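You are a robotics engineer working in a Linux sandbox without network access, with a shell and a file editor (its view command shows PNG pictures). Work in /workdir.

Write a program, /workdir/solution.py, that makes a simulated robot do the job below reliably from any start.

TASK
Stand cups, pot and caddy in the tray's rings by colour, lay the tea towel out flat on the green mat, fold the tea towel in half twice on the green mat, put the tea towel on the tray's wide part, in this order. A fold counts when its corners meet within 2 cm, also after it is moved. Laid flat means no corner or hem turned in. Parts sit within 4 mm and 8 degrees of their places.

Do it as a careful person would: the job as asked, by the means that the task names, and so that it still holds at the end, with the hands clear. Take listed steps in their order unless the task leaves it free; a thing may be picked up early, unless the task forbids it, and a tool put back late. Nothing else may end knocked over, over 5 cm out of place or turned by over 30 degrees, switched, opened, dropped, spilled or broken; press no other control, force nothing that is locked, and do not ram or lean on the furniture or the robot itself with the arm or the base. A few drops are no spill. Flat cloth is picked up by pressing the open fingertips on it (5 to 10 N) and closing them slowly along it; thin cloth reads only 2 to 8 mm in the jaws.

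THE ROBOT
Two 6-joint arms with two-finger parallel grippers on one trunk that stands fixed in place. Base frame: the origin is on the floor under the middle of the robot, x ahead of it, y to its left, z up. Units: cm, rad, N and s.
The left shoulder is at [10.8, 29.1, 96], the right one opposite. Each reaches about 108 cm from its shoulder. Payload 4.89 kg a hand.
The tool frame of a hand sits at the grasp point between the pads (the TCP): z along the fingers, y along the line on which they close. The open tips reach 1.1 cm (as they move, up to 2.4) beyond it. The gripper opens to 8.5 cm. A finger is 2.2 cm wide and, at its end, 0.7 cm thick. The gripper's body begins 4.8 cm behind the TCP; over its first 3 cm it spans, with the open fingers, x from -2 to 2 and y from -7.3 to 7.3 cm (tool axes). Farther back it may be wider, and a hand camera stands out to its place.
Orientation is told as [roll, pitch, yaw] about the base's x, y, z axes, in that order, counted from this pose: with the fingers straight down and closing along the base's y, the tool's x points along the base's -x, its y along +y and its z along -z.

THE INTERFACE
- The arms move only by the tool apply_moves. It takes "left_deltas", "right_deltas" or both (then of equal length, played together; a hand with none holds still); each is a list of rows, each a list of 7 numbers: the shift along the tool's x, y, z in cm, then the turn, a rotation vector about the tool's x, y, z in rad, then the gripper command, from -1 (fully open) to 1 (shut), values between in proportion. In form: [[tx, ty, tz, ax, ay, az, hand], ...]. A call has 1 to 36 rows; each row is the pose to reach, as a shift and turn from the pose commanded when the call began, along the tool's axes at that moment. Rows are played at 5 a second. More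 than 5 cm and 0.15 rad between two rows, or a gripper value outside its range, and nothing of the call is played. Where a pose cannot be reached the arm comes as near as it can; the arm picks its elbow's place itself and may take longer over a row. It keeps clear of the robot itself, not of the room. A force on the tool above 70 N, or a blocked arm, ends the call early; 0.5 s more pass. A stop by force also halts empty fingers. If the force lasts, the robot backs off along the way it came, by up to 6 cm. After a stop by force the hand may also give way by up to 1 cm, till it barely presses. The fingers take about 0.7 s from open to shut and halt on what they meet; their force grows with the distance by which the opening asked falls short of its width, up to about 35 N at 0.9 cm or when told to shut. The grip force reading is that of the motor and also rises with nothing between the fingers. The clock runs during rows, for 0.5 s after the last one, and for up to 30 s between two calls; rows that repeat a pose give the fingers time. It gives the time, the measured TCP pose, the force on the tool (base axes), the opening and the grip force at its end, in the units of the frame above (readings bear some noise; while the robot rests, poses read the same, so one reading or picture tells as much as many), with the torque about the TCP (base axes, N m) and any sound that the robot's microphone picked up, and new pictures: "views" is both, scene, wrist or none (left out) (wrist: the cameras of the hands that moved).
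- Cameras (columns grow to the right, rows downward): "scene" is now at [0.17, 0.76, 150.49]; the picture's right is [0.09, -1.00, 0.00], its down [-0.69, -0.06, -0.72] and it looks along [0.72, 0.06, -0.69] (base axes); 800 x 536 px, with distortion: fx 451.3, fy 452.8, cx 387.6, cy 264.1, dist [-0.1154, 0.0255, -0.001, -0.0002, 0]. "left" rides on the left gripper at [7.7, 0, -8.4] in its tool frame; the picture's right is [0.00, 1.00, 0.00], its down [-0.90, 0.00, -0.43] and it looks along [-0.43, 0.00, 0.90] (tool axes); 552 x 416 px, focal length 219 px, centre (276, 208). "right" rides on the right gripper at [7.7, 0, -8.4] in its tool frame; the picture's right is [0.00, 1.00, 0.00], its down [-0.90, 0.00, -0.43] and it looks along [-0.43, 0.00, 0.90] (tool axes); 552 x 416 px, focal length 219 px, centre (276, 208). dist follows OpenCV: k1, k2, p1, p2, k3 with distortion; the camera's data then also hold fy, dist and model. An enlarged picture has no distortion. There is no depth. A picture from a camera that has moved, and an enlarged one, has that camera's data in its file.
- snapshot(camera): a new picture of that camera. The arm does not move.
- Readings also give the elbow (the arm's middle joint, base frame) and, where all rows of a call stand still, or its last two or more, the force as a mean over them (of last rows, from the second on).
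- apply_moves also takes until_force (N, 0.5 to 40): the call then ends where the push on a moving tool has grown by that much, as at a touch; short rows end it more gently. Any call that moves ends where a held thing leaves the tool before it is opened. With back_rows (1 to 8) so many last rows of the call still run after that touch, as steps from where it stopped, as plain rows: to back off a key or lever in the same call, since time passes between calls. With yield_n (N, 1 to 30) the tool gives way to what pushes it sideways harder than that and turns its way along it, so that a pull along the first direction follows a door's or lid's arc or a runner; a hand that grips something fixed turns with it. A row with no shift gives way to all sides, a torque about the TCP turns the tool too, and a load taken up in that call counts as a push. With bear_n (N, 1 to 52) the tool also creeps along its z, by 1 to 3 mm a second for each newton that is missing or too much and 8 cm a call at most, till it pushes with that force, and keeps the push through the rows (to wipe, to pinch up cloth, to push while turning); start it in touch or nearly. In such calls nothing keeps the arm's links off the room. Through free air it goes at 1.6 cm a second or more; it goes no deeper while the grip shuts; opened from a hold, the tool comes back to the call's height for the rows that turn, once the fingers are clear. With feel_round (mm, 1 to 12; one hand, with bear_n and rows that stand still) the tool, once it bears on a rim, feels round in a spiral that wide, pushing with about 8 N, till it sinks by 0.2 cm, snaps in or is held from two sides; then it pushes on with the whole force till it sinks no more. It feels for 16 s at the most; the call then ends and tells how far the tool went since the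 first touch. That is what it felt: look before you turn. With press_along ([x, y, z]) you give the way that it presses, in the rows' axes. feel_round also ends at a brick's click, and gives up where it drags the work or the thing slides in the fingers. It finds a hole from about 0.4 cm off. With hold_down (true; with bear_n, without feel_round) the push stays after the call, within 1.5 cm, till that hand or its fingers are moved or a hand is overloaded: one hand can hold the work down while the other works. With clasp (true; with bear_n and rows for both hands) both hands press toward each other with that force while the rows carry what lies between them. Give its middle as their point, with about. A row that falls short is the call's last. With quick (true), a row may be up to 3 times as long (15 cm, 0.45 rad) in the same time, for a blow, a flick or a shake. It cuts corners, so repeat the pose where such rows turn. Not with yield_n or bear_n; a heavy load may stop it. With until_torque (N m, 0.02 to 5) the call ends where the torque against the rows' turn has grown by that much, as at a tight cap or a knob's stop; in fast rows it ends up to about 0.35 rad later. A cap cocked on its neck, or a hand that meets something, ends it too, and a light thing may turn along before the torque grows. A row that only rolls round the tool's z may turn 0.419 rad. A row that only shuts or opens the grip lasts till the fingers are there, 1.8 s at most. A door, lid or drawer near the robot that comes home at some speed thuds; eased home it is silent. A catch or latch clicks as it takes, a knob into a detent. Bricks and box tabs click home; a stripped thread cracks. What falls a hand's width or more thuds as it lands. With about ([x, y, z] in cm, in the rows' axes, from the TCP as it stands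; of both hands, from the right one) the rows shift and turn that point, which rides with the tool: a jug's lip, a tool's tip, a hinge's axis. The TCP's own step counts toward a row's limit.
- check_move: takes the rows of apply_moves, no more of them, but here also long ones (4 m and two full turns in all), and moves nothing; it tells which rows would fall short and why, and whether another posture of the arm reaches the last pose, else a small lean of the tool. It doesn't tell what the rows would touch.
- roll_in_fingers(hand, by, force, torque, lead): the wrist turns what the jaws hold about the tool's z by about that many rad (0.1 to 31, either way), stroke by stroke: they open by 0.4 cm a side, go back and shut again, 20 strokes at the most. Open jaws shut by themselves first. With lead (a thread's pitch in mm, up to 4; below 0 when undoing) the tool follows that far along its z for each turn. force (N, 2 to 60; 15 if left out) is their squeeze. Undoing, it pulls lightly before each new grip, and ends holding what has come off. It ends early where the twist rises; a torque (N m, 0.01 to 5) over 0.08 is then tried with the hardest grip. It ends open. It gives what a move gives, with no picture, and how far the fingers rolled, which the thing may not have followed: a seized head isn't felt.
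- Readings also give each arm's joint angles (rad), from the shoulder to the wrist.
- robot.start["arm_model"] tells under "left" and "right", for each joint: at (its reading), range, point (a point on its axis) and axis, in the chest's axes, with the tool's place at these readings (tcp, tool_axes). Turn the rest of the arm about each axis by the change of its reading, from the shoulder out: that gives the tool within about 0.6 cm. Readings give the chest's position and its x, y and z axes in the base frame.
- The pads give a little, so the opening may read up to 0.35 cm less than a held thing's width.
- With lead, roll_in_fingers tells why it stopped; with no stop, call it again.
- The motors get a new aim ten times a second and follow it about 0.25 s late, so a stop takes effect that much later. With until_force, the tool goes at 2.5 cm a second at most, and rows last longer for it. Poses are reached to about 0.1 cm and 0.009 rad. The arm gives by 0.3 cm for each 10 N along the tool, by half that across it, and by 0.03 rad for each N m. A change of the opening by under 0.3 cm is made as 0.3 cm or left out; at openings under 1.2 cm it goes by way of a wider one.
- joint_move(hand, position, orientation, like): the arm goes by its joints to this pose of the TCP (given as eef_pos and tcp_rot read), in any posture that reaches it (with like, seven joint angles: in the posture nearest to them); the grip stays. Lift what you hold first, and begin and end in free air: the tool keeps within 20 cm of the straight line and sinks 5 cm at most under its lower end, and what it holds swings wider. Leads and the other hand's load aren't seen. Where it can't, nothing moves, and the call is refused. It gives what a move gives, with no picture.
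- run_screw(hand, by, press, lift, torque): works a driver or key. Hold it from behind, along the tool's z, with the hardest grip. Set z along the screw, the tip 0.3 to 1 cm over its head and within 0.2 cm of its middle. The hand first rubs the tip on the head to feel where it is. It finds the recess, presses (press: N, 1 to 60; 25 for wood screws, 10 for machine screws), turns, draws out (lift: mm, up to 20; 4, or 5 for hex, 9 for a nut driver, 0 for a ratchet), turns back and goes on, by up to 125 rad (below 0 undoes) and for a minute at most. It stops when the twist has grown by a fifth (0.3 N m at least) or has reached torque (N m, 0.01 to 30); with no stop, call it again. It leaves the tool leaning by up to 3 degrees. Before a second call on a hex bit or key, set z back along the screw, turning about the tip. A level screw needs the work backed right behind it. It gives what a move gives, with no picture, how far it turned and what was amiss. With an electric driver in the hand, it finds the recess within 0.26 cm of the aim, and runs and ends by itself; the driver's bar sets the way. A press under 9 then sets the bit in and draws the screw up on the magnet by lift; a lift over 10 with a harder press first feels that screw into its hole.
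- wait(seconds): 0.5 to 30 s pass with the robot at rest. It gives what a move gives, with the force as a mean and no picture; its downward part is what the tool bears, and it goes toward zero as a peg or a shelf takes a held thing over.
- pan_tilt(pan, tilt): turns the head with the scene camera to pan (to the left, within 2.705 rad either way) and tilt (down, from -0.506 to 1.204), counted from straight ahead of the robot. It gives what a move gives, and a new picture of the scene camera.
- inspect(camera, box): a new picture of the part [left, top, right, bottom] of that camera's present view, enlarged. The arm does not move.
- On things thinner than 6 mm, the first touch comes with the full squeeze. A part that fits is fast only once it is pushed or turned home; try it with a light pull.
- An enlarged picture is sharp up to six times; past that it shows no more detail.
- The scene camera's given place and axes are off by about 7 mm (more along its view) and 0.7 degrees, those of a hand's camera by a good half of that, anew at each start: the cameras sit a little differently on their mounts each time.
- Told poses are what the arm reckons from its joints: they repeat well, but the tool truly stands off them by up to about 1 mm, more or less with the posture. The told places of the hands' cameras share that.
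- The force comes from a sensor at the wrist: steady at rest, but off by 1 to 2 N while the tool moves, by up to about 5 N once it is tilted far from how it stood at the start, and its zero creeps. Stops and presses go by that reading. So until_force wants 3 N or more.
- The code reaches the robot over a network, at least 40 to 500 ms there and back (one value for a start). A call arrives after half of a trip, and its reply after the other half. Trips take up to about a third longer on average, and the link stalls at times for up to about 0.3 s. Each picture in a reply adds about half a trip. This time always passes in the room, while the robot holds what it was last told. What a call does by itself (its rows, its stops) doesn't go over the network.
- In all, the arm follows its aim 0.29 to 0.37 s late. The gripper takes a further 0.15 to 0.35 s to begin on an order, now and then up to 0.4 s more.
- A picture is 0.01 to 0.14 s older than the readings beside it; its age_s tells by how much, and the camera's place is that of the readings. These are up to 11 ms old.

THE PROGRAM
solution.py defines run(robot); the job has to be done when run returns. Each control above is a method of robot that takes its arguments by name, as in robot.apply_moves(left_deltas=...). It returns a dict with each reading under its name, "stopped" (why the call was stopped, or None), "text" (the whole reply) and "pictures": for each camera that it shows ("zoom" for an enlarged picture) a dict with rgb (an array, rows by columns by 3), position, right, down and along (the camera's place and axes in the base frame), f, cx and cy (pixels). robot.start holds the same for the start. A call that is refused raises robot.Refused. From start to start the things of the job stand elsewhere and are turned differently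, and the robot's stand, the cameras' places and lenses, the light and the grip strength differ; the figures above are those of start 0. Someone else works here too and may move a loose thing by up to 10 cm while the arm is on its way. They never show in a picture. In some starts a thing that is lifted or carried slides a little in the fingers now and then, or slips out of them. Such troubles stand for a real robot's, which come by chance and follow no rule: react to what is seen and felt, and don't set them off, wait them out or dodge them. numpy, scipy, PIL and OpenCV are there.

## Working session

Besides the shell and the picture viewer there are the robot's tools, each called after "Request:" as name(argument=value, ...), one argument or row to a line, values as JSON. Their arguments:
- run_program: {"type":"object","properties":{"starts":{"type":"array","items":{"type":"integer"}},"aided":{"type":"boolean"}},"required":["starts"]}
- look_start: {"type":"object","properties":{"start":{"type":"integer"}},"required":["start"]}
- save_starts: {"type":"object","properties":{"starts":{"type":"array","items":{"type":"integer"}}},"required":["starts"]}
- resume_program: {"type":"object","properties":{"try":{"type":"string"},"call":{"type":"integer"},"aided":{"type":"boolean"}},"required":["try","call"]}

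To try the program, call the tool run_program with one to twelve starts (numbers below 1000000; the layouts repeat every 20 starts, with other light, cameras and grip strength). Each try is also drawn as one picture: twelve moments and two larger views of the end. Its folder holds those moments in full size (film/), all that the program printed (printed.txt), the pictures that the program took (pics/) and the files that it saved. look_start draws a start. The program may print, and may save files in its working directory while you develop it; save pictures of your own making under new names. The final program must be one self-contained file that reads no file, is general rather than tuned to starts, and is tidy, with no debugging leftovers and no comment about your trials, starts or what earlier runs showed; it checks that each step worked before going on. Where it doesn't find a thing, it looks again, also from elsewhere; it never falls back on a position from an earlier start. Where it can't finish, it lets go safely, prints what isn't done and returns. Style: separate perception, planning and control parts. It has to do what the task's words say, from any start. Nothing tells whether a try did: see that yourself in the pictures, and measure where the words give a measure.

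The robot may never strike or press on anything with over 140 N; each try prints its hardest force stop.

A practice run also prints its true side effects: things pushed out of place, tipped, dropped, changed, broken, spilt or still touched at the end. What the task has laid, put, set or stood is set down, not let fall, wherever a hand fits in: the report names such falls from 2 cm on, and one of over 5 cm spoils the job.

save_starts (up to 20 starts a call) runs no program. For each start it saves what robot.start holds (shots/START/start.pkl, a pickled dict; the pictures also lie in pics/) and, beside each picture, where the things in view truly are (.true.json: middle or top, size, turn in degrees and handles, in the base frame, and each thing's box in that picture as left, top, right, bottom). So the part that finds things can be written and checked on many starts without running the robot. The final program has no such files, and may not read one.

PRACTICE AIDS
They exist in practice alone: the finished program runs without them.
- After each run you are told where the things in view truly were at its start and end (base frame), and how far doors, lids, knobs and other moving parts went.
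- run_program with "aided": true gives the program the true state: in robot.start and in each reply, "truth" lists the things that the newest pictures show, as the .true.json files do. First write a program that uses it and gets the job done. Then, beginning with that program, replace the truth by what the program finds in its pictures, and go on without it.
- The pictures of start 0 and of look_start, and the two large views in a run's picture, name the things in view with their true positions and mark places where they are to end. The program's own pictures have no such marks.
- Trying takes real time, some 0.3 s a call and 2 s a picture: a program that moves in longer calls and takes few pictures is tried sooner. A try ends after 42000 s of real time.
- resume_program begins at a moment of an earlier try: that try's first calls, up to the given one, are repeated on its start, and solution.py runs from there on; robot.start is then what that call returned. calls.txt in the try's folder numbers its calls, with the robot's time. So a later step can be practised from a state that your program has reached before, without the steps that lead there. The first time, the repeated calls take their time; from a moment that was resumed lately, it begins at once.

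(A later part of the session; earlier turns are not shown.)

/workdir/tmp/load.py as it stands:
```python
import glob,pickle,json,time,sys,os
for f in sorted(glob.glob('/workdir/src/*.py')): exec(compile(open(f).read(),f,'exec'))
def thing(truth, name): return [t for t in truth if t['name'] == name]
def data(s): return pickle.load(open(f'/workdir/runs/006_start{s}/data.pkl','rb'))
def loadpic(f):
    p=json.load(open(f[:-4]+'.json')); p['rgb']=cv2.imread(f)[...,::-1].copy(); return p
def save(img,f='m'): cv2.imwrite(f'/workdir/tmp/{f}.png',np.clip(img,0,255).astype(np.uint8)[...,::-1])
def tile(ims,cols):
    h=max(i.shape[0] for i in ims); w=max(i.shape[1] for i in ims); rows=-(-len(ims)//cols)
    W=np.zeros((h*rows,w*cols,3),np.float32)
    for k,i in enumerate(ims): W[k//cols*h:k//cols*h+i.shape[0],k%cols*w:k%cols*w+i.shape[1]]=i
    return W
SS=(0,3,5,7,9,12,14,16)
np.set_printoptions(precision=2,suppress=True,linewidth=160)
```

```bash
cd /workdir; cat src/70_table.py src/74_towel.py src/76_folds.py src/90_run.py
```

```text
# ======================================================================================
# The job: getting to know the table
# ======================================================================================

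@dataclass
class Table:
    z: float
    mat: Rectangle

    @property
    def clear_z(self):
        """The height at which a hand passes over everything on the table."""
        return self.z + 13.0

    @property
    def near_x(self):
        return self.mat.centre[0] - self.mat.width / 2

    @property
    def left_y(self):
        return self.mat.centre[1] + self.mat.length / 2

    @property
    def tray_side(self):
        """The corners of the region that holds the tray, the things and the heaped towel."""
        return self.mat.centre + (-32.0, 0.0), self.mat.centre + (32.0, 75.0)


def locate_mat(rig):
    """The table with its rough height, and the head's view of it; looked for from several places."""
    for attempt, (x, y) in enumerate(((60.0, -15.0), (68.0, -35.0), (62.0, 0.0))):
        rig.move({"left": [PARKED["left"]], "right": [Pose([x, y, 108.0])]})
        from_hand = rig.look("right")
        rig.park(HANDS)
        if attempt:
            rig.turn_head(0.2 * (-1) ** attempt, 0.8)
        from_head = rig.look("scene")
        z = guess_table_height(from_head, from_hand)
        mat = z and find_mat(from_head, z)
        if mat:
            return Table(z, mat), from_head
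    raise Trouble("the green mat was not found")


def touch_table(rig, table):
    """The table's exact height, felt with the fingertips on the mat."""
    def tip_at(z):
        return Pose.placing(tip_reach(3.0) * UP, at_height(table.mat.point(-0.3, 0.4), z), 0.0, (0, 0))

    rig.preset(["right"], 3.0)
    rig.go("right", tip_at(table.z + 15), tip_at(table.z + 7))
    if not rig.go_until_touch("right", tip_at(table.z - 7), pace=0.4):
        raise Trouble("the table was not felt under the mat")
    z = rig.tip("right")[2]
    rig.rise(["right"], z + 15)
    return z


def calibrate_cameras(rig, table):
    """Finds each camera's colour cast and true mounting; returns the mat's exact outline."""
    targets = {"right": table.mat.point(-0.4, 0.45), "left": table.mat.point(0.75, 0.4)}
    pictures = {hand: [] for hand in targets}
    rig.preset(HANDS, FULLY_OPEN)
    for station in ((36, 1.1, -0.15), (30, 0.4, 0.4), (44, 0.0, 0.0), (38, -1.1, -0.1)):
        rig.move({hand: [rig.arms[hand].viewpoint(at_height(target, table.z), *station)]
                  for hand, target in targets.items()})
        for hand in targets:
            pictures[hand].append(rig.picture(hand))
    rig.park(HANDS)
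    pictures["scene"] = [rig.picture("scene", at_height(table.mat.corners(3.0), table.z))]
    mat = table.mat
    for camera, shots in pictures.items():
        opening = FULLY_OPEN if camera in HANDS else None
        white = table_white([View(shot, opening=opening) for shot in shots], mat, table.z)
        mount, mat, misfit = calibrate_mount(shots, white, opening, mat, table.z)
        if misfit > 1.0:
            raise Trouble(f"the {camera} camera does not show the mat's edges clearly")
        rig.whites[camera], rig.mounts[camera] = white, mount
    return mat


def measure_table(rig):
    table, view = locate_mat(rig)
    table.z = touch_table(rig, table)
    table.mat = find_mat(view, table.z) or table.mat
    table.mat = calibrate_cameras(rig, table)
    return table


# ======================================================================================
# The job: laying the towel out flat
# ======================================================================================

def flat_middle(table):
    """Where the spread towel's middle is meant to be: on the mat's near part, in easy reach."""
    return np.array([table.near_x + 4.0 + TOWEL_WIDTH / 2, table.mat.centre[1]])


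def look_at_mat(rig, table):
    """The towel as the right hand's camera sees it from above the mat."""
    middle = flat_middle(table) + 1.5 * AHEAD
    rig.move({"left": [Pose([table.near_x + 5.0, table.left_y + 22.0, table.z + 24.0], -0.6)],
              "right": [rig.arms["right"].viewpoint(at_height(middle, table.z), 52.0)]})
    frame = Rectangle(middle + 2.0 * AHEAD, LEFTWARD, table.mat.length + 4, 48.0)
    view = rig.look("right", at_height(frame.corners(), table.z))
    return TowelView(view, table.mat, table.z, is_green)


def draw_out(rig, table, hand, pinch):
    """Lifts the pinched towel till it hangs freely and draws it out across the mat."""
    other = HANDS[1 - HANDS.index(hand)]
    hang = math.hypot(TOWEL_LENGTH, TOWEL_WIDTH) - 3.0
    travel = hang + (7.0 if hand == "left" else 0.0)  # the table is free only on the tray's side
    last = np.array([table.near_x + 7.0, table.mat.centre[1] - SIDE[hand] * 20.5])
    turned = turn_between(pinch.ridge, TRAIL[hand])
    rig.rise([other], table.z + 20, BRISK)
    rig.go(other, PARKED[other])
    carry_cloth(rig, {hand: [
        pinch.at(pinch.spot, table.z + 12), pinch.at(pinch.spot, table.z + hang + 1, turned / 2),
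        *(pinch.at(last + (travel - gone) * TRAIL[hand], table.z + height, turned)
          for gone, height in laying_track(hang - 1.0, travel, 1.6))]}, 4.0)
    release_cloth(rig, [hand], table.clear_z)


def fetch_towel(rig, table, tea_set, misses):
    """Brings the towel from the tray's side of the table onto the mat."""
    rig.park(HANDS)
    spots = stripe_spots(rig.look("scene"), *table.tray_side, table.z + 2.0)
    middle = spots.mean(axis=0) if len(spots) > 3 else np.mean(table.tray_side, axis=0)
    for standoff in (46.0, 30.0):
        rig.go("left", rig.arms["left"].viewpoint(at_height(middle, table.z), standoff, 0.0, -0.2))
        spots = stripe_spots(rig.look("left"), middle - 30, middle + 30, table.z + 1.0, 0.25)
        if len(spots) < 40:
            raise Trouble("the towel was not found")
        middle = spots[spots[:, 1] > np.median(spots[:, 1])].mean(axis=0)
    pinch = plan_fetch(rig.arms["left"], spots, tea_set.obstacles_for(None), misses)
    if pinch is None:
        raise Trouble("the fingers cannot get at the towel")
    misses.places.append(pinch.spot)
    take_cloth(rig, {"left": pinch}, table.clear_z)
    draw_out(rig, table, "left", pinch)


def spread_out(rig, table, pinches, way):
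    """Lifts the towel with both hands, pulls it taut and lays it out; returns the way it went.

    If it turns out to be held by its diagonal, it is laid toward the robot, with its tips drawn
    in so that they stay on the mat.
    """
    take_cloth(rig, pinches, table.clear_z)
    hold, hang, travel, middle = Hold(pinches), TOWEL_WIDTH - 2.2, 36.0, flat_middle(table)
    hold.span -= 1.5
    carry_cloth(rig, hold.paths(hold.lifting(middle, math.pi / 2, table.z, hang + 2.8)), 4.0)
    hold.span = pull_taut(rig) - 0.5
    by_diagonal = hold.span > TOWEL_LENGTH
    way = -AHEAD if by_diagonal else way
    stations = [(middle + (gone - travel + 16.0) * way, table.z + height, math.pi / 2)
                for gone, height in laying_track(hang, travel, 2.0)]
    carry_cloth(rig, hold.paths(stations[:1]), STEADY)
    carry_cloth(rig, hold.paths(stations[1:]), STEADY)
    if by_diagonal:
        hold.span = TOWEL_LENGTH - 1.0
        carry_cloth(rig, hold.paths(stations[-1:]), GENTLE)
    release_cloth(rig, HANDS, table.clear_z)
    return way


def slide_into_place(rig, table, towel, way, least):
    """Slides the towel over the mat, which also rolls out a trailing hem that is turned under."""
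    goal = flat_middle(table) + TOWEL_WIDTH / 2 * way
    slide_cloth(rig, plan_slide(rig.arms, towel, way, goal[0], least, table.z), table.clear_z)


def flat_outline(towel, table):
    """The towel's rectangle if it lies open and square on the mat, with nothing turned in."""
    if towel.area < 0.95 * TOWEL_AREA:
        return None
    outline, misfit = towel.rectangle()
    whole = outline.length > TOWEL_LENGTH - 0.8 and outline.width > TOWEL_WIDTH - 0.7
    handy = abs(outline.along[1]) > 0.94 and outline.centre[0] < flat_middle(table)[0] + 5.0
    return outline if whole and handy and misfit < 1.0 else None


def open_further(rig, table, towel, misses, by_one_tip):
    """Takes the towel on the mat by two tips if two are far enough apart, else by one.

    Returns the way in which both hands laid it out, if they did.
    """
    pinches, way = plan_spread(rig.arms, towel, table.z, misses)
    if pinches and not by_one_tip:
        misses.places += [pinch.spot for pinch in pinches.values()]
        return spread_out(rig, table, pinches, way)
    lift = plan_lift(rig.arms, towel, table.z, misses)
    if lift is None:
        raise Trouble("no tip of the towel is within reach")
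    hand, pinch = lift
    misses.places.append(pinch.spot)
    take_cloth(rig, {hand: pinch}, table.clear_z)
    draw_out(rig, table, hand, pinch)
    return None


def free_hands(rig, table):
    """After a mishap: lets go of the towel, laying it down first if a hand has it in the air."""
    aloft = [hand for hand in HANDS if holds_cloth(rig, hand) and rig.tip(hand)[2] > table.z + 4][:1]
    release_cloth(rig, [hand for hand in HANDS if hand not in aloft and (
        holds_cloth(rig, hand) or rig.tip(hand)[2] < table.z + 6)], table.clear_z)
    for hand in aloft:
        pinch = Pinch(rig.arms[hand], rig.tip(hand)[:2], TRAIL[hand], 0.0, rig.pose(hand))
        try:
            draw_out(rig, table, hand, pinch)
        except Trouble:
            release_cloth(rig, [hand], table.clear_z)


def lay_flat(rig, table, tea_set):
    """Works on the towel until a fresh look shows it flat on the mat; returns its outline."""
    misses, laid, pushed, lifts = Misses(), None, False, 0
    for _ in range(30):
        try:
            towel = look_at_mat(rig, table)
            outline = flat_outline(towel, table)
            if outline:
                return outline
            way, laid = laid, None
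            if towel.area < 120:
                fetch_towel(rig, table, tea_set, misses)
            elif towel.is_open and way is not None:
                slide_into_place(rig, table, towel, -way, 6.5)
            elif towel.is_open and not pushed and towel.outline[:, 0].min() < table.near_x + 0.7:
                pushed = True
                slide_into_place(rig, table, towel, AHEAD, 3.0)
            else:
                laid = open_further(rig, table, towel, misses, lifts % 6 == 5 and not towel.is_open)
                pushed, lifts = False, lifts + 1
            misses = Misses()
        except Trouble as trouble:
            print(f"Looking again: {trouble}.")
            free_hands(rig, table)
    raise Trouble("the towel could not be laid flat")


# ======================================================================================
# The job: folding the towel and putting it on the tray
# ======================================================================================

def folded_outline(towel, length, width, leeway):
    """The rectangle of a folded towel, provided that its layers lie on each other."""
    if towel.area < 0.7 * length * width:
        raise Trouble("the towel does not lie as it was folded")
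    outline, misfit = towel.rectangle()
    if max(outline.length - length, outline.width - width, misfit) > leeway:
        raise Trouble("the folded towel's corners do not meet")
    return outline


def fold_at(rig, table, pinches, last, way, bearing, hang, lean):
    """Lifts the towel by its crease so that the halves hang together, and lays them out."""
    if pinches is None:
        raise Trouble("the towel's middle line is out of reach")
    take_cloth(rig, pinches, table.clear_z)
    hold, travel = Hold(pinches), hang + 10.5
    hold.span -= 0.2
    first = last - travel * way
    carry_cloth(rig, hold.paths(hold.lifting(first, bearing, table.z, hang + 2.8)), STEADY)
    carry_cloth(rig, hold.paths([
        (first + gone * way, table.z + height, bearing, -lean * min(gone / hang, 1.0) * way)
        for gone, height in laying_track(hang, travel, 1.0 + lean)[1:]]), 2.5)
    release_cloth(rig, HANDS, table.clear_z)


def fold_first(rig, table, flat):
    """Halves the towel's length; the crease ends on the left. Returns the new outline.

    The half that ends underneath takes the longer way round the bend at the fingers, so the
    crease is pinched a little off the middle.
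    """
    leftward = flat.along * np.sign(flat.along[1])
    pinches = plan_crease(rig.arms, flat.centre - 0.4 * leftward, left_of(leftward), flat.width,
                          table.z, 1)
    last = np.array([flat_middle(table)[0] - 1.5, min(-3.0, table.left_y - 6.0)])  # both hands reach
    fold_at(rig, table, pinches, last, LEFTWARD, math.pi, TOWEL_LENGTH / 2 - 0.7, 0.0)
    return folded_outline(look_at_mat(rig, table), TOWEL_WIDTH, TOWEL_LENGTH / 2, 3.0)


def fold_second(rig, table, half):
    """Halves the towel's width; the crease ends on the near side. Returns the new outline."""
    away = half.along * np.sign(half.along[0])
    pinches = plan_crease(rig.arms, half.centre + 0.3 * away, left_of(away), half.width, table.z, 2)
    last = np.array([table.near_x + 5.5, half.centre[1]])
    fold_at(rig, table, pinches, last, -AHEAD, math.pi / 2, TOWEL_WIDTH / 2 - 2.0, 0.6)
    return folded_outline(look_at_mat(rig, table), TOWEL_LENGTH / 2, TOWEL_WIDTH / 2, 3.0)


def sight_tray(rig, table, tea_set):
    """Looks with the head whether the tray still stands where it did, and notes it if not."""
    view = rig.look("scene", at_height(tea_set.tray.footprint.corners(8.0), table.z))
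    if refine_tray([view], tea_set.tray, tea_set.things)[1] < 0.35:
        tea_set.tray = find_tray([view], *table.tray_side, table.z) or tea_set.tray


def tow_onto_tray(rig, table, tea_set, packet):
    """Tows the folded towel by its closed end into the wide part and smooths the pinch out."""
    def tow(part):
        spare = opening / 2 * way_into(tea_set.tray)  # room for the move that opens the pinch
        carry_cloth(rig, {"left": [
            pinch.at(place + spare, z, bearing - angle_of(way)).shifted(-at_height(spare, 0.0))
            for place, z, bearing in towing_track(tea_set.tray, start, angle_of(way), lead)[part]]}, 2.5)

    way, opening = packet.along * np.sign(packet.along[1]), PINCH_OPENINGS[4]
    lead = packet.length / 2 - 2.2 - opening
    start = packet.centre + lead * way
    pinch, _ = plan_pinch(rig.arms["left"], start + opening / 2 * way, -left_of(way), table.z + 0.3,
                          opening)
    if pinch is None:
        raise Trouble("the folded towel is out of reach")
    rig.park(["right"])
    sight_tray(rig, table, tea_set)
    take_cloth(rig, {"left": pinch}, table.clear_z, way)
    tow(slice(None, -10))
    sight_tray(rig, table, tea_set)
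    tow(slice(-10, None))
    rig.sweep_jaws(["left"], opening, SPREAD_PRESS, way_into(tea_set.tray))
    rig.rise(["left"], table.clear_z)


def look_at_wide_part(rig, tray):
    place = tray.wide_part
    rig.go("left", rig.arms["left"].viewpoint(at_height(place.centre, tray.floor_z), 32.0))
    return TowelView(rig.look("left", at_height(place.corners(2.0), tray.floor_z)), place,
                     tray.floor_z, is_wood)


def fold_onto_tray(rig, table, tea_set):
    """Spreads, folds and moves the towel; begins anew if a fold or the move goes wrong."""
    for _ in range(4):
        flat = lay_flat(rig, table, tea_set)
        try:
            packet = fold_second(rig, table, fold_first(rig, table, flat))
            tow_onto_tray(rig, table, tea_set, packet)
            folded_outline(look_at_wide_part(rig, tea_set.tray), TOWEL_LENGTH / 2, TOWEL_WIDTH / 2, 4.0)
            return
        except Trouble as trouble:
            print(f"Beginning anew with the towel: {trouble}.")
            free_hands(rig, table)
    raise Trouble("the towel could not be folded and put on the tray")


# ======================================================================================
# The job as a whole
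# ======================================================================================

def withdraw(rig):
    """Opens the jaws where they are and takes the hands up and away."""
    for hand in HANDS:
        try:
            if rig.asked[hand] < rig.opening(hand) - 0.07:
                rig.grip([hand], min(rig.opening(hand) + 2.0, FULLY_OPEN))
            rig.rise([hand], PARKED[hand].position[2] - 10.0)
            rig.park([hand])
        except Trouble as trouble:
            print(f"The {hand} hand could not be taken away: {trouble}.")


def run(robot):
    rig = Rig(robot)
    to_do = ["stand cups, pot and caddy in their rings",
             "spread the towel, fold it twice and put it on the tray",
             "make sure that cups, pot and caddy still stand in their rings"]
    try:
        table = measure_table(rig)
        tea_set = seat_tea_set(rig, table)
        del to_do[0]
        fold_onto_tray(rig, table, tea_set)
        del to_do[0]
        seat_tea_set(rig, table, tea_set)
        print("Done.")
    except Trouble as trouble:
        print(f"Stopped: {trouble}. Not done: {'; '.join(to_do)}.")
    withdraw(rig)
```

```bash
cd /workdir; cat src/72_tea_set.py src/40_reach.py src/42_grasps.py
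```

```text
# ======================================================================================
# The job: cups, pot and caddy into their rings
# ======================================================================================

@dataclass
class TeaSet:
    """The tray, the kind that each ring is meant for, and the things that were found."""
    tray: Tray
    kinds: list
    things: list
    towel_spots: np.ndarray

    def seated(self, ring):
        return next((thing for thing in self.things if thing.kind is self.kinds[ring]
                     and distance(thing.foot[:2], self.tray.seat(ring)[:2]) < 0.45), None)

    @property
    def loose(self):
        seated = [self.seated(ring) for ring in range(4)]
        return [thing for thing in self.things if thing not in seated]

    def obstacles_for(self, thing):
        return Obstacles(self.tray, [other for other in self.things if other is not thing],
                         self.towel_spots)


def view_tray_side(rig, table, variant):
    """Views of the tray's side of the table from the head and from two places of the left hand."""
    low, high = table.tray_side
    middle = at_height([(low[0] + high[0]) / 2, table.left_y + 12], table.z)
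    swing = 0.35 * (0, 1, -1)[variant % 3]
    rig.park(["left"])
    views = [rig.look("scene", at_height(list(itertools.product(
        (low[0] + 4, high[0] - 2), (table.left_y - 12, table.left_y + 42))), table.z))]
    for aside, yaw in ((8.0, swing - 0.5), (-8.0, swing + 0.5)):
        rig.go("left", rig.arms["left"].viewpoint(middle + (0, aside, 0), 38.0, yaw, 0.15))
        views.append(rig.look("left"))
    return views


def survey_tea_set(rig, table, variant, known=None):
    """Finds the tray and the things. Rings that things hide keep the kinds known before."""
    views = view_tray_side(rig, table, variant)
    tray, fit = refine_tray(views, known.tray, known.things) if known else (None, 0.0)
    tray = tray if fit > 0.5 else find_tray(views, *table.tray_side, table.z)
    kinds = tray and (known.kinds if known else ring_kinds(views, tray))
    if not kinds:
        raise Trouble("the tray and its rings were not found")
    return TeaSet(tray, kinds, find_things(views, *table.tray_side, tray),
                  stripe_spots(views[0], *table.tray_side, table.z + 2.0))


def holds_thing(rig, kind):
    return rig.asked["left"] + 0.15 < rig.opening("left") < 2 * kind.radius + 0.2


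def pick_up(rig, thing, grasp, table):
    """Looks at the thing from close by, grips it and lifts it to the carrying height."""
    width, rise = 2 * thing.kind.radius, (table.z + CARRY_HEIGHT - thing.foot[2]) * UP
    rig.preset(["left"], width + PICK_GAP)
    rig.go("left", grasp.pose(thing.foot + rise))
    view = rig.look("left")
    seen = refine_thing([view], thing, 1.0)
    if seen.score < 0.4 or colour_share([view], thing.kind, seen.foot[None])[0] < 0.45:
        raise Trouble(f"the {thing.kind.name} is no longer where it was")
    thing.foot = seen.foot
    if rig.go_until_touch("left", grasp.pose(thing.foot + 5.0 * UP), grasp.pose(thing.foot),
                          pace=0.5, force=6.0):
        raise Trouble(f"the fingers met something above the {thing.kind.name}")
    rig.grip(["left"], width - SQUEEZE)
    if not holds_thing(rig, thing.kind):
        raise Trouble(f"the {thing.kind.name} is not between the fingers")
    rig.go("left", grasp.pose(thing.foot + rise), pace=2.0)


def sight_ring(rig, tea_set, thing, grasp):
    """Updates the tray's pose from the hand's camera; returns the held foot in tool axes."""
    view, pose = rig.look("left"), rig.pose("left")
    meant = Thing(thing.kind, pose.place_of(grasp.foot_in_hand))
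    held = refine_thing([view], meant, 1.3, np.array([pose.axes[:, 1], UP]))
    held = held if held.score > 0.5 else meant
    others = [other for other in tea_set.things if other is not thing]
    tray, fit = refine_tray([view], tea_set.tray, others + [held], reach=0.6)
    if fit < 0.35:
        raise Trouble("the tray is no longer where it was")
    tea_set.tray = tray
    return (held.foot - pose.position) @ pose.axes


def lower_into_ring(rig, tea_set, thing, ring, grasp):
    """Steers the held thing over its ring by sight and lowers it till it stands on the floor."""
    def over_seat(height):
        return grasp.holding(in_hand, tea_set.tray.seat(ring) + height * UP)

    def on_floor():
        return rig.pose("left").place_of(in_hand)[2] < tea_set.tray.floor_z + 0.35

    in_hand = grasp.foot_in_hand
    rig.go("left", over_seat(CARRY_HEIGHT - Tray.FLOOR), pace=STEADY)
    in_hand = sight_ring(rig, tea_set, thing, grasp)
    for _ in range(2):
        rig.go("left", over_seat(1.9), pace=1.5)
        in_hand = sight_ring(rig, tea_set, thing, grasp)
        rig.go_until_touch("left", over_seat(1.3), over_seat(-0.7), pace=0.2)
        if not on_floor():
            rig.feel_for_hole("left")
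        if on_floor() and holds_thing(rig, thing.kind):
            return tea_set.tray.seat(ring)
    raise Trouble(f"the {thing.kind.name} does not go into its ring")


def let_go_of(rig, kind):
    rig.grip(["left"], 2 * kind.radius + RELEASE_GAP)
    rig.go("left", rig.pose("left").shifted((CARRY_HEIGHT - Tray.FLOOR) * UP), pace=2.0)


def put_back(rig, thing, grasp, table):
    above = grasp.pose(at_height(thing.foot, table.z + CARRY_HEIGHT))
    rig.rise(["left"], above.position[2])
    rig.go("left", above, pace=STEADY)
    rig.go_until_touch("left", grasp.pose(thing.foot - 0.5 * UP), pace=0.4)
    let_go_of(rig, thing.kind)


def fill_ring(rig, table, tea_set, ring):
    """Brings the handiest loose thing of the ring's kind into the ring."""
    kind, arm = tea_set.kinds[ring], rig.arms["left"]
    plans = [(*plan_carry(arm, thing, tea_set.tray.seat(ring), tea_set.obstacles_for(thing)), thing)
             for thing in tea_set.loose if thing.kind is kind]
    cost, at_pick, at_ring, thing = min(plans, key=lambda plan: plan[0], default=(math.inf,) * 4)
    if cost == math.inf:
        raise Trouble(f"no {kind.name} was found within reach")
    pick_up(rig, thing, at_pick, table)
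    try:
        thing.foot = lower_into_ring(rig, tea_set, thing, ring, at_ring)
    except Trouble:
        if holds_thing(rig, kind):
            put_back(rig, thing, at_pick, table)
        raise
    let_go_of(rig, kind)


def seat_tea_set(rig, table, tea_set=None):
    """Fills the rings until a fresh look shows each thing in its own; returns that look."""
    for attempt in range(10):
        try:
            tea_set = survey_tea_set(rig, table, attempt, tea_set)
            empty = [ring for ring in ring_order(rig.arms["left"], tea_set.tray)
                     if not tea_set.seated(ring)]
            if not empty:
                return tea_set
            for ring in empty:
                fill_ring(rig, table, tea_set, ring)
        except Trouble as trouble:
            print(f"Looking again: {trouble}.")
            rig.grip(["left"], min(max(rig.opening("left"), 2 * CUP.radius) + RELEASE_GAP, FULLY_OPEN))
        rig.rise(["left"], table.z + 22)
        rig.preset(["left"], FULLY_OPEN)
    raise Trouble("not all of the cups, pot and caddy could be stood in their rings")


# ======================================================================================
# Planning: what the arms reach, and the hand's shape
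# ======================================================================================

HANDS = ("left", "right")
CAMERA_PLACE = np.array([7.7, 0.0, -8.4])
CAMERA_AXES = np.array([[0.0, 1.0, 0.0], [-0.903, 0.0, -0.43], [-0.43, 0.0, 0.903]])
CAMERA_AIM = np.array([-0.243, 0.0, 0.97])
FINGER_HALF_WIDTH, FINGER_THICKNESS = 1.1, 0.75


class Trouble(Exception):
    """A step cannot go on as it was planned."""


class Arm:
    """Which poses one arm can take, from the robot's description of its joints."""

    def __init__(self, start, hand):
        model = start["arm_model"][hand]
        points, axes = np.array(model["point"], float), np.array(model["axis"], float)
        tcp, fingers = np.array(model["tcp"], float), np.array(model["tool_axes"][2], float)
        links = np.diff(points[[1, 3, 4]], axis=0)
        self.base = points[0] + start["chest position"]
        self.span = np.linalg.norm(np.cross(links, axes[1]), axis=1).sum()
        self.wrist_length = abs((points[6] - points[5]) @ axes[5])
        self.hand_length = (tcp - points[5]) @ fingers
        self.side_offset = (tcp - self.hand_length * fingers - points[0]) @ axes[1]
        self.roll_limit = model["range"][6][1] - 0.15
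        self.turns_yaw = np.array([axes[0, 2], 0, 0, 0, 0, 0, axes[6, 2]])

    def rough_yaw(self, joint_angles):
        """The hand's yaw with its whole turns, which the orientation alone doesn't tell."""
        return float(self.turns_yaw @ joint_angles)

    def outward(self, place):
        return unit(place[:2] - self.base[:2])

    def reaches(self, pose, spare=1.2):
        fingers = pose.axes[:, 2]
        wrist = pose.position - self.hand_length * fingers - self.base
        azimuth = angle_of(wrist) - math.asin(self.side_offset / max(math.hypot(*wrist[:2]), 20))
        hinge = at_height(left_of(heading(azimuth)), 0.0)
        forearm_end = wrist - self.wrist_length * unit(np.cross(fingers, hinge))
        stretch = np.linalg.norm(np.cross(forearm_end, hinge))
        return stretch < self.span - spare and abs(pose.yaw - azimuth) < self.roll_limit

    def placing(self, tool_point, place, yaw, lean=(0.0, 0.0)):
        """The pose that puts a tool point at a place, leaned outward as far as that takes."""
        for extra in np.arange(0.0, 1.2, 0.04):
            pose = Pose.placing(tool_point, place, yaw, lean + extra * self.outward(place))
            if self.reaches(pose):
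                return pose
        raise Trouble(f"{np.round(place)} is out of reach")

    def eased(self, pose):
        """The pose itself or, if it is a little too far, leaned outward about the fingertips."""
        if self.reaches(pose, 0.7):
            return pose
        return self.placing(SHUT_TIP, pose.place_of(SHUT_TIP), pose.yaw, pose.lean)

    def viewpoint(self, target, standoff, yaw=0.0, tilt=0.0):
        """A pose from which the hand's camera has the target in view, clear of the fingers."""
        return self.placing(CAMERA_PLACE + standoff * CAMERA_AIM, target, yaw, tilt * heading(yaw))


def tip_reach(opening):
    """How far the fingertips stand out beyond the TCP."""
    return math.sqrt(5.7 ** 2 - (opening / 2 - 0.5) ** 2) - 3.3


SHUT_TIP = tip_reach(0.0) * UP


def hand_shape(opening):
    """The hand as balls in tool axes: their centres and radii."""
    tip, inner = tip_reach(opening), opening / 2
    balls = [(x, side * (inner + y), tip - back, 0.0) for side in (-1, 1)
             for x in (-FINGER_HALF_WIDTH, 0.0, FINGER_HALF_WIDTH)
             for y in (0.0, FINGER_THICKNESS) for back in (0.0, 1.2, 2.4, 3.6)]
    balls += [(x, side * (inner + y), tip - back, 0.7) for side in (-1, 1) for x in (-0.7, 0.7)
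              for y, back in ((1.0, 4.4), (1.8, 5.4), (2.4, 6.8))]
    balls += [(0.0, y, -6.8, 2.0) for y in np.linspace(-inner - 1, inner + 1, 5)]
    balls += [(0.0, 0.0, z, 4.2) for z in (-11.0, -15.0, -19.0)] + [(0.0, 0.0, -24.0, 6.0)]
    balls += [(CAMERA_PLACE[0], y, CAMERA_PLACE[2] - 1.0, 2.8) for y in (-1.0, 1.0)]
    balls = np.array(balls)
    return balls[:, :3], balls[:, 3]


def path_rows(paths, pace):
    """Poses for each row along the hands' paths, evenly spaced and gentle at both ends."""
    rows = {hand: [] for hand in paths}
    legs = len(next(iter(paths.values()))) - 1
    for leg in range(legs):
        ends = {hand: path[leg:leg + 2] for hand, path in paths.items()}
        count = math.ceil(max(max(distance(a.position, b.position) / pace, a.turn_to(b) / 0.14)
                              for a, b in ends.values()) + 1e-6)
        marks = list(np.arange(1.0, count + 1))
        if count > 1:
            marks = [0.4] * (leg == 0) + marks[:-1] + [count - 0.4] * (leg == legs - 1) + marks[-1:]
        for hand, (a, b) in ends.items():
            rows[hand] += [a.toward(b, mark / count) for mark in marks]
    return rows


# ======================================================================================
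# Planning: how to hold a round thing on its way to a ring
# ======================================================================================

PAD_POINT = np.array([0.0, 0.0, 0.9])
CARRY_HEIGHT = 7.2
PICK_GAP, RELEASE_GAP, SQUEEZE = 1.6, 0.6, 0.7


@dataclass
class Grasp:
    """Jaws round an upright thing, leaned about their closing line so that it stays upright."""
    yaw: float
    lean: float
    lift: float = 0.0

    @property
    def foot_in_hand(self):
        """Where the thing's foot is meant to be, in tool axes."""
        sine, cosine = math.sin(self.lean), math.cos(self.lean)
        height = 1.95 + self.lift + cosine + FINGER_HALF_WIDTH * abs(sine)
        return PAD_POINT + height * np.array([sine, 0.0, cosine])

    def holding(self, tool_point, place):
        return Pose.placing(tool_point, place, self.yaw, self.lean * heading(self.yaw))

    def pose(self, foot):
        return self.holding(self.foot_in_hand, foot)


class Obstacles:
    """What stands on the table: the tray, upright things and the heaped towel."""

    def __init__(self, tray, things, towel_spots):
        self.tray = tray
        self.posts = np.array([[*thing.foot[:2], thing.kind.radius, thing.foot[2] + thing.kind.height]
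                               for thing in things]).reshape(-1, 4)
        self.soft_posts = np.array([[*spot, 1.5, tray.table_z + 5.0]
                                    for spot in towel_spots]).reshape(-1, 4)

    @staticmethod
    def room(aside, above):
        return np.hypot(np.maximum(aside, 0), np.maximum(above, 0)) + np.minimum(
            np.maximum(aside, above), 0)

    def room_to_posts(self, posts, centres, radii):
        aside = np.linalg.norm(centres[:, None, :2] - posts[:, :2], axis=2) - posts[:, 2]
        room = self.room(aside, centres[:, 2:] - posts[:, 3]) - radii[:, None]
        return room.min(initial=math.inf)

    def leave_room_for(self, pinch):
        """Whether a hand that pinches cloth is clear of the things and of the tray's walls."""
        centres, radii = hand_shape(pinch.opening)
        room = max(-self.tray.footprint.margin(pinch.spot), self.tray.wide_part.margin(pinch.spot))
        return (room > pinch.opening / 2 + 1.3
                and self.room_to_posts(self.posts, pinch.pose.place_of(centres), radii) > 0.5)

    def crowding(self, pose, shape):
        """A cost for how near the hand comes to anything; infinite where it would touch."""
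        centres, radii = pose.place_of(shape[0]), shape[1]
        heights = centres[:, 2] - self.tray.table_z
        to_tray = self.room(-self.tray.footprint.margin(centres), heights - Tray.HEIGHT)
        to_things = self.room_to_posts(self.posts, centres, radii)
        to_flats = (np.minimum(to_tray, heights) - radii).min()
        if min(to_things, to_flats) < 0.25:
            return math.inf
        return (0.5 / min(to_things, 1.8) + 0.1 / min(to_flats, 0.6)
                + 0.15 * max(0.0, -self.room_to_posts(self.soft_posts, centres, radii)))


def plan_carry(arm, thing, goal, obstacles):
    """The cheapest way to bring a thing to a goal: cost, grasp at its place, grasp at the goal."""
    def options(foot, gap, lean, lift):
        shape = hand_shape(2 * thing.kind.radius + gap)
        rise = (obstacles.tray.table_z + CARRY_HEIGHT - foot[2]) * UP
        for yaw in np.arange(-3.2, 3.2, 0.16):
            grasp = Grasp(yaw, lean, lift)
            pose = grasp.pose(foot)
            if arm.reaches(pose.shifted(rise), 1.5) and arm.reaches(pose, 1.5):
                cost = obstacles.crowding(pose, shape) + 0.04 * abs(yaw)
                if cost < math.inf:
                    yield cost, grasp

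    best = (math.inf, None, None)
    for lean, lift in sorted(itertools.product(np.arange(-0.9, 0.91, 0.1), (0.0, 0.6)),
                             key=lambda pair: abs(pair[0])):
        extra = 1.2 * lean ** 2 + 0.5 * lift
        if extra < best[0]:
            ends = itertools.product(options(thing.foot, PICK_GAP, lean, lift),
                                     options(goal, RELEASE_GAP, lean, lift))
            plans = [(extra + a + b + 0.06 * abs(pick.yaw - place.yaw), pick, place)
                     for (a, pick), (b, place) in ends]
            best = min(plans + [best], key=lambda plan: plan[0])
    return best


def ring_order(arm, tray):
    """The rings along their row from the far end on, so that the hand needn't reach over any."""
    far_first = distance(tray.seat(0), arm.base) > distance(tray.seat(3), arm.base)
    return (0, 1, 2, 3) if far_first else (3, 2, 1, 0)
```

```bash
cd /workdir; cat exp/dev.py exp/y3.py tmp/views.py; cat tmp/st.sh tmp/lg.sh
```

```text
# ---------------- development wrapper (not part of the final program) ----------------
import time as _time, pickle as _pickle, traceback as _tb, builtins as _b, os as _os
np.set_printoptions(precision=2, suppress=True, linewidth=200)
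_LOG = open('log.txt', 'a'); _b.print('WALL', _time.strftime('%H:%M:%S'), file=_LOG); _T0 = _time.time(); TRUTH = {}; CAP = [6500]
START = int(_os.getcwd().split('start')[-1].split('_')[0]) if 'start' in _os.getcwd() else -1
def log(*a): _b.print(*a, file=_LOG, flush=True)
def print(*a): log('PRINT', *a); _b.print(*a)
class _Spy:
    def __init__(s, robot):
        s.r = robot; s.start = robot.start; s.Refused = robot.Refused; s.n = 0; s.pics = 0; s.note(robot.start)
    def note(s, reply):
        t = reply.get('truth')
        if t:
            TRUTH['all'] = t
            for x in t: TRUTH[x['name']] = x
    def __getattr__(s, name):
        def call(**kw):
            if _time.time() - _T0 > CAP[0]: raise RuntimeError('dev time cap')
            s.n += 1; r = getattr(s.r, name)(**kw); s.note(r)
            if name in ('snapshot', 'inspect'):
                s.pics += 1; t = TRUTH.get('tea towel', {})
                log(f"{s.n:3d} pic {kw['camera']}", 'towel', t.get('own_corners'), t.get('lies_open'), t.get('top_z'))
            else:
                hs = [h for h in HANDS if h + '_deltas' in kw]
                n = len(kw[hs[0] + '_deltas']) if hs else 0
                log(f"{s.n:3d} real {_time.time()-_T0:4.0f} t {r['time']:5.1f} n{n}", *[f"{h[0]} {r[h+'_eef_pos']} {np.array(r[h+'_tcp_rot'])} F{r[h+'_ft_force']} w{r[h+'_width']} g{r[h+'_gripper_force']}" for h in hs],
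                    (r['stopped'] or '')[:70], *[x[:150] for x in r['text'].split('\n') if 'reach' in x or 'short' in x or 'sound' in x])
            return r
        return call
def _traced(name, show):
    f = globals().get(name)
    if f is None: return
    def g(*a, **k):
        r = f(*a, **k)
        try: log('   >', name, show(r, *a))
        except Exception as e: log('   >', name, 'show failed', e)
        return r
    globals()[name] = g
_NM = {'cup': 'small tea cup', 'pot': 'sugar pot', 'caddy': 'tea caddy'}
def _err(t):
    c = [x for x in TRUTH.get('all', []) if x['name'] == _NM[t.kind.name]]
    if not c: return ''
    x = min(c, key=lambda x: distance(x['centre'][:2], t.foot[:2]))
    return f"err {t.foot - np.r_[x['centre'][:2], x['foot_top_z'][0]]} tilt {x['tilt']}"
def _terr(t):
    x = TRUTH.get('tea tray')
    return x and f"err {t.centre - x['centre'][:2]} {math.degrees(wrap(t.yaw - math.radians(x['yaw']))):.1f}"
_depth = [0]
_traced('touch_table', lambda r, *a: r)
_traced('calibrate_mount', lambda r, *a: (r[0], r[1].centre, round(r[2], 2)))
_traced('survey_tea_set', lambda r, *a: [(t.kind.name, t.foot, round(t.score, 2), _err(t)) for t in r.things])
_traced('refine_tray', lambda r, *a: (r[0].centre, round(r[1], 2), _terr(r[0])))
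_traced('plan_carry', lambda r, *a: r)
_rt = refine_thing
def refine_thing(views, *a, **k):
    r = _rt(views, *a, **k)
    if len(views) == 1: log('   > refine_thing', r.kind.name, r.foot, 'from', a[0].foot, round(r.score, 2), _err(r))
    return r
_P = lambda ps: ps and {h: p and (p.spot, 'yaw', round(p.pose.yaw, 2), 'lean', p.pose.lean, 'op', p.opening) for h, p in ps.items()}
_traced('plan_spread', lambda r, *a: (_P(r[0]), r[1]))
_traced('plan_lift', lambda r, *a: r and _P({r[0]: r[1]}))
_traced('plan_fetch', lambda r, *a: _P({'left': r}))
_traced('plan_crease', lambda r, *a: _P(r))
_traced('plan_slide', lambda r, *a: {h: [p.position[:2] for p in v] for h, v in r.items()})
_traced('pull_taut', lambda r, *a: r)
_traced('flat_outline', lambda r, *a: r)
_N = [0]
def tc(): return np.array(TRUTH['tea towel']['own_corners'])[:, :2]
def _spread():
    if 'tea towel' not in TRUTH: return ''
    c = tc()
    return f"SPREAD {np.round([distance(c[i], c[j]) for i, j in ((0, 1), (2, 3), (0, 3), (1, 2), (0, 2), (1, 3))], 1)}"
def draw_towel(tw, k=1):
    im = np.clip(tw.top.rgb * tw.top.seen[..., None], 0, 255).astype(np.uint8).copy(); tips = tw.tips() if len(tw.outline) else []
    P = lambda p: tuple(int(round(v)) for v in ((p - tw.top.low) / tw.CELL)[::-1])
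    for t in tips:
        c = (255, 0, 0) if t.likeness > .6 else (255, 160, 0)
        cv2.line(im, P(t.place), P(t.place + 3 * t.along), c, 1)
    if 'tea towel' in TRUTH:
        for c in tc(): cv2.circle(im, P(c), 2, (255, 0, 255), 1)
    im = np.ascontiguousarray(im[::-1, ::-1]); H, W = im.shape[:2]
    for t in tips:
        x, y = P(t.place - 2 * unit(t.along + t.across)); cv2.putText(im, f"{t.likeness:.2f}".replace('0.', '.'), (W - x - 14, H - y + 4), 0, 0.4, (255, 255, 255))
    _N[0] += 1; cv2.putText(im, f"{START}/{_N[0]}", (4, 14), 0, 0.5, (255, 255, 0)); cv2.imwrite(f'top{_N[0]:02d}.png', im[:, :, ::-1])
    r, mf = tw.rectangle() if len(tw.outline) else (None, 0)
    return f"top{_N[0]} area {tw.area:.0f} " + (f"{r.centre} {r.length:.1f} x {r.width:.1f} dir {math.degrees(angle_of(r.along)):.0f} misfit {mf:.1f} " if r else '') + _spread()
_traced('look_at_mat', lambda r, *a: draw_towel(r))
_traced('look_at_wide_part', lambda r, *a: draw_towel(r))
def _staged(name):
    f = globals().get(name)
    if f is None: return
    def g(*a, **k):
        log('STAGE', name, 'after call', a[0].robot.n)
        if name == 'fold_onto_tray': _keep(a[0], a[1], tea_set=_pack(a[2]))
        return f(*a, **k)
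    globals()[name] = g
for _n in 'fold_onto_tray fetch_towel spread_out slide_into_place open_further fold_first fold_second tow_onto_tray free_hands seat_tea_set withdraw'.split(): _staged(_n)
def _pack(ts): return dict(tray=ts.tray.__dict__, kinds=[k.name for k in ts.kinds], things=[(t.kind.name, t.foot) for t in ts.things], spots=ts.towel_spots)
def _unpack(d):
    K = {k.name: k for k in KINDS}
    return TeaSet(Tray(**d['tray']), [K[n] for n in d['kinds']], [Thing(K[n], f) for n, f in d['things']], d['spots'])
def _keep(rig, table, **more):
    _pickle.dump(dict(start={k: v for k, v in rig.robot.start.items() if k in ('arm_model', 'chest position', 'pictures')}, mounts=rig.mounts, whites=rig.whites, z=table.z, mat=table.mat.__dict__, **more), open('state.pkl', 'wb'))
def _restore(robot, folder):
    st = _pickle.load(open(f'/workdir/runs/{folder}/state.pkl', 'rb'))
    robot.start = dict(robot.start, **st['start']); rig = Rig(robot); rig.mounts, rig.whites = st['mounts'], st['whites']
    rig.asked = {h: (0.0 if rig.opening(h) < 1.5 else rig.opening(h)) for h in HANDS}
    return rig, Table(st['z'], Rectangle(**st['mat'])), st
#EXTRA#
_run = run
def run(robot):
    try: _run(_Spy(robot))
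    except BaseException:
        log(_tb.format_exc()); raise
    log('END real', round(_time.time() - _T0))
# full chain, one attempt, with corner logging at each stage of the folds; variants by start
CAP[0] = 5000; ORDER = [20 + i for i in (1, 2, 3, 4, 5, 6, 8, 9, 10, 12, 15, 17)]
V = ORDER.index(START) if START in ORDER else 0
PINCH_OPENINGS_F1 = (3.5, 4.3)[V % 2]; TOWV = V % 3
log('VARIANT', V, 'f1 opening', PINCH_OPENINGS_F1, 'tow', TOWV)
_fh = free_hands; _tr = [0]
def free_hands(rig, table):
    _tr[0] += 1
    if _tr[0] > 4: raise RuntimeError('dev: fifth trouble')
    _fh(rig, table)
_lm = look_at_mat
def look_at_mat(rig, table):
    if _N[0] > 12: raise RuntimeError('dev: too many looks')
    return _lm(rig, table)
_lf = lay_flat; _nlf = [0]; SNAP = [None]; _T = [None]
def lay_flat(rig, table, ts):
    _nlf[0] += 1; _T[0] = table
    if _nlf[0] > 1: raise Trouble('dev: one attempt only')
    r = _lf(rig, table, ts); SNAP[0] = True; return r
def snap(rig, tag):
    if not SNAP[0]: return
    c = np.array(TRUTH['tea towel']['own_corners']); tips = [rig.tip(h) for h in HANDS if rig.asked[h] == 0.0] or [rig.tip('left')]
    pts = np.array([t + d for t in tips for d in ((10, 12, 3), (-10, -12, 3))] + [at_height(t + d, 72.0) for t in tips for d in ((12, 14, 0), (-12, -14, 0))])
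    rig.picture('scene', pts); log('SNAP', tag, np.array(TRUTH['tea towel']['own_corners']).tolist(), _spread(), [rig.opening(h) for h in HANDS])
def _snapped(name):
    f = globals()[name]
    def g(rig, *a, **k):
        r = f(rig, *a, **k); snap(rig, name); return r
    globals()[name] = g
for _n in ('take_cloth', 'carry_cloth'): _snapped(_n)
_pc = plan_crease
def plan_crease(arms, middle, way, length, z, layers):
    PINCH_OPENINGS[1] = PINCH_OPENINGS_F1; r = _pc(arms, middle, way, length, z, layers); PINCH_OPENINGS[1] = 3.5; return r
_fo = folded_outline
def folded_outline(towel, length, width, leeway): return _fo(towel, length, width, 5.0)
def tow_onto_tray(rig, table, tea_set, packet):
    log('STAGE tow_onto_tray after call', rig.robot.n)
    def tow(part):
        spare = opening / 2 * way_into(tea_set.tray) * one_open
        carry_cloth(rig, {"left": [
            pinch.at(place + spare, z, bearing - angle_of(way)).shifted(-at_height(spare, 0.0))
            for place, z, bearing in towing_track(tea_set.tray, start, angle_of(way), lead)[part]]}, 2.5)
    one_shut, one_open = ((0, 0), (1, 1), (1, 0))[TOWV]
    way, opening = packet.along * np.sign(packet.along[1]), PINCH_OPENINGS[4]
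    spot = packet.centre + (packet.length / 2 - 1.7 - opening / 2) * way
    start = spot - one_shut * opening / 2 * way
    lead = packet.length / 2 - 1.7 - opening / 2 - one_open * opening / 2
    pinch, _ = plan_pinch(rig.arms["left"], spot, -left_of(way), table.z + 0.3, opening)
    rig.park(["right"])
    take_cloth(rig, {"left": pinch}, table.clear_z, one_shut * way)
    tow(slice(None, -10)); tow(slice(-10, -5)); tow(slice(-5, None))
    rig.play({"left": [rig.pose("left")] * 5}, bear_n=SPREAD_PRESS)
    rig.sweep_jaws(["left"], opening, SPREAD_PRESS, one_open * way_into(tea_set.tray))
    rig.rise(["left"], table.clear_z)
exec(open('/workdir/tmp/load.py').read())
import re
def looks(run):
    """(tag, TowelView, true corners) of each look_at_mat in a run"""
    d=f'/workdir/runs/{run}/'; st=pickle.load(open(d+'state.pkl','rb'))
    log=open(d+'log.txt').read().split('\n'); pics=sorted(f for f in glob.glob(d+'pics/*.png') if not os.path.basename(f).startswith('000') )
    k=0; out=[]
    for i,l in enumerate(log):
        m=re.match(r'\s*\d+ pic (\w+) towel (\[\[.*\]\])',l)
        if m:
            f=pics[k]; k+=1
            m2=re.search(r'> (look_at_mat|look_at_wide_part) (top\d+)',log[i+1])
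            if m2: out.append((m2[2],m2[1],m[1],f,np.array(eval(m[2]))))
    return st,out
def view_of(st,cam,f): return View(loadpic(f),st['mounts'][cam],st['whites'][cam],2.8)
def towel_of(st,cam,f): return TowelView(view_of(st,cam,f),Rectangle(**st['mat']),st['z'],is_green)
#!/bin/bash
# st.sh RUN: towel-stage summary
sed -n '/STAGE fold_onto_tray/,$p' /workdir/runs/$1/log.txt | grep -E 'STAGE|> (look|pull|plan_sp|plan_li|plan_cr)|PRINT|n1[1-9] .* w0\.[0-9]* g.*(w0|$)' | sed -e 's/np.float64(\([^)]*\))/\1/g; s/array(\(\[[^]]*\]\))/\1/g; s/\([0-9]\.[0-9]\)[0-9]\+/\1/g; s/, /,/g; s/  */ /g; s/look_at_mat //; s/,.lean.,\[[-0. ,]*\]//g' | grep -v 'STAGE open_f\|STAGE spread_out\| real ' | cut -c1-${2:-170}
#!/bin/bash
# lg.sh RUN FROM TO [WIDTH]: compact log
sed -n "$2,$3p" /workdir/runs/$1/log.txt | sed -e 's/np.float64(\([^)]*\))/\1/g; s/array(\(\[[^]]*\]\))/\1/g; s/\([0-9]\.[0-9][0-9]\)[0-9]\+/\1/g; s/ real / /; s/, /,/g; s/  */ /g; s/stopped in row/STOP/; s/ g[0-9.-]*//g' | cut -c1-${4:-260}
```

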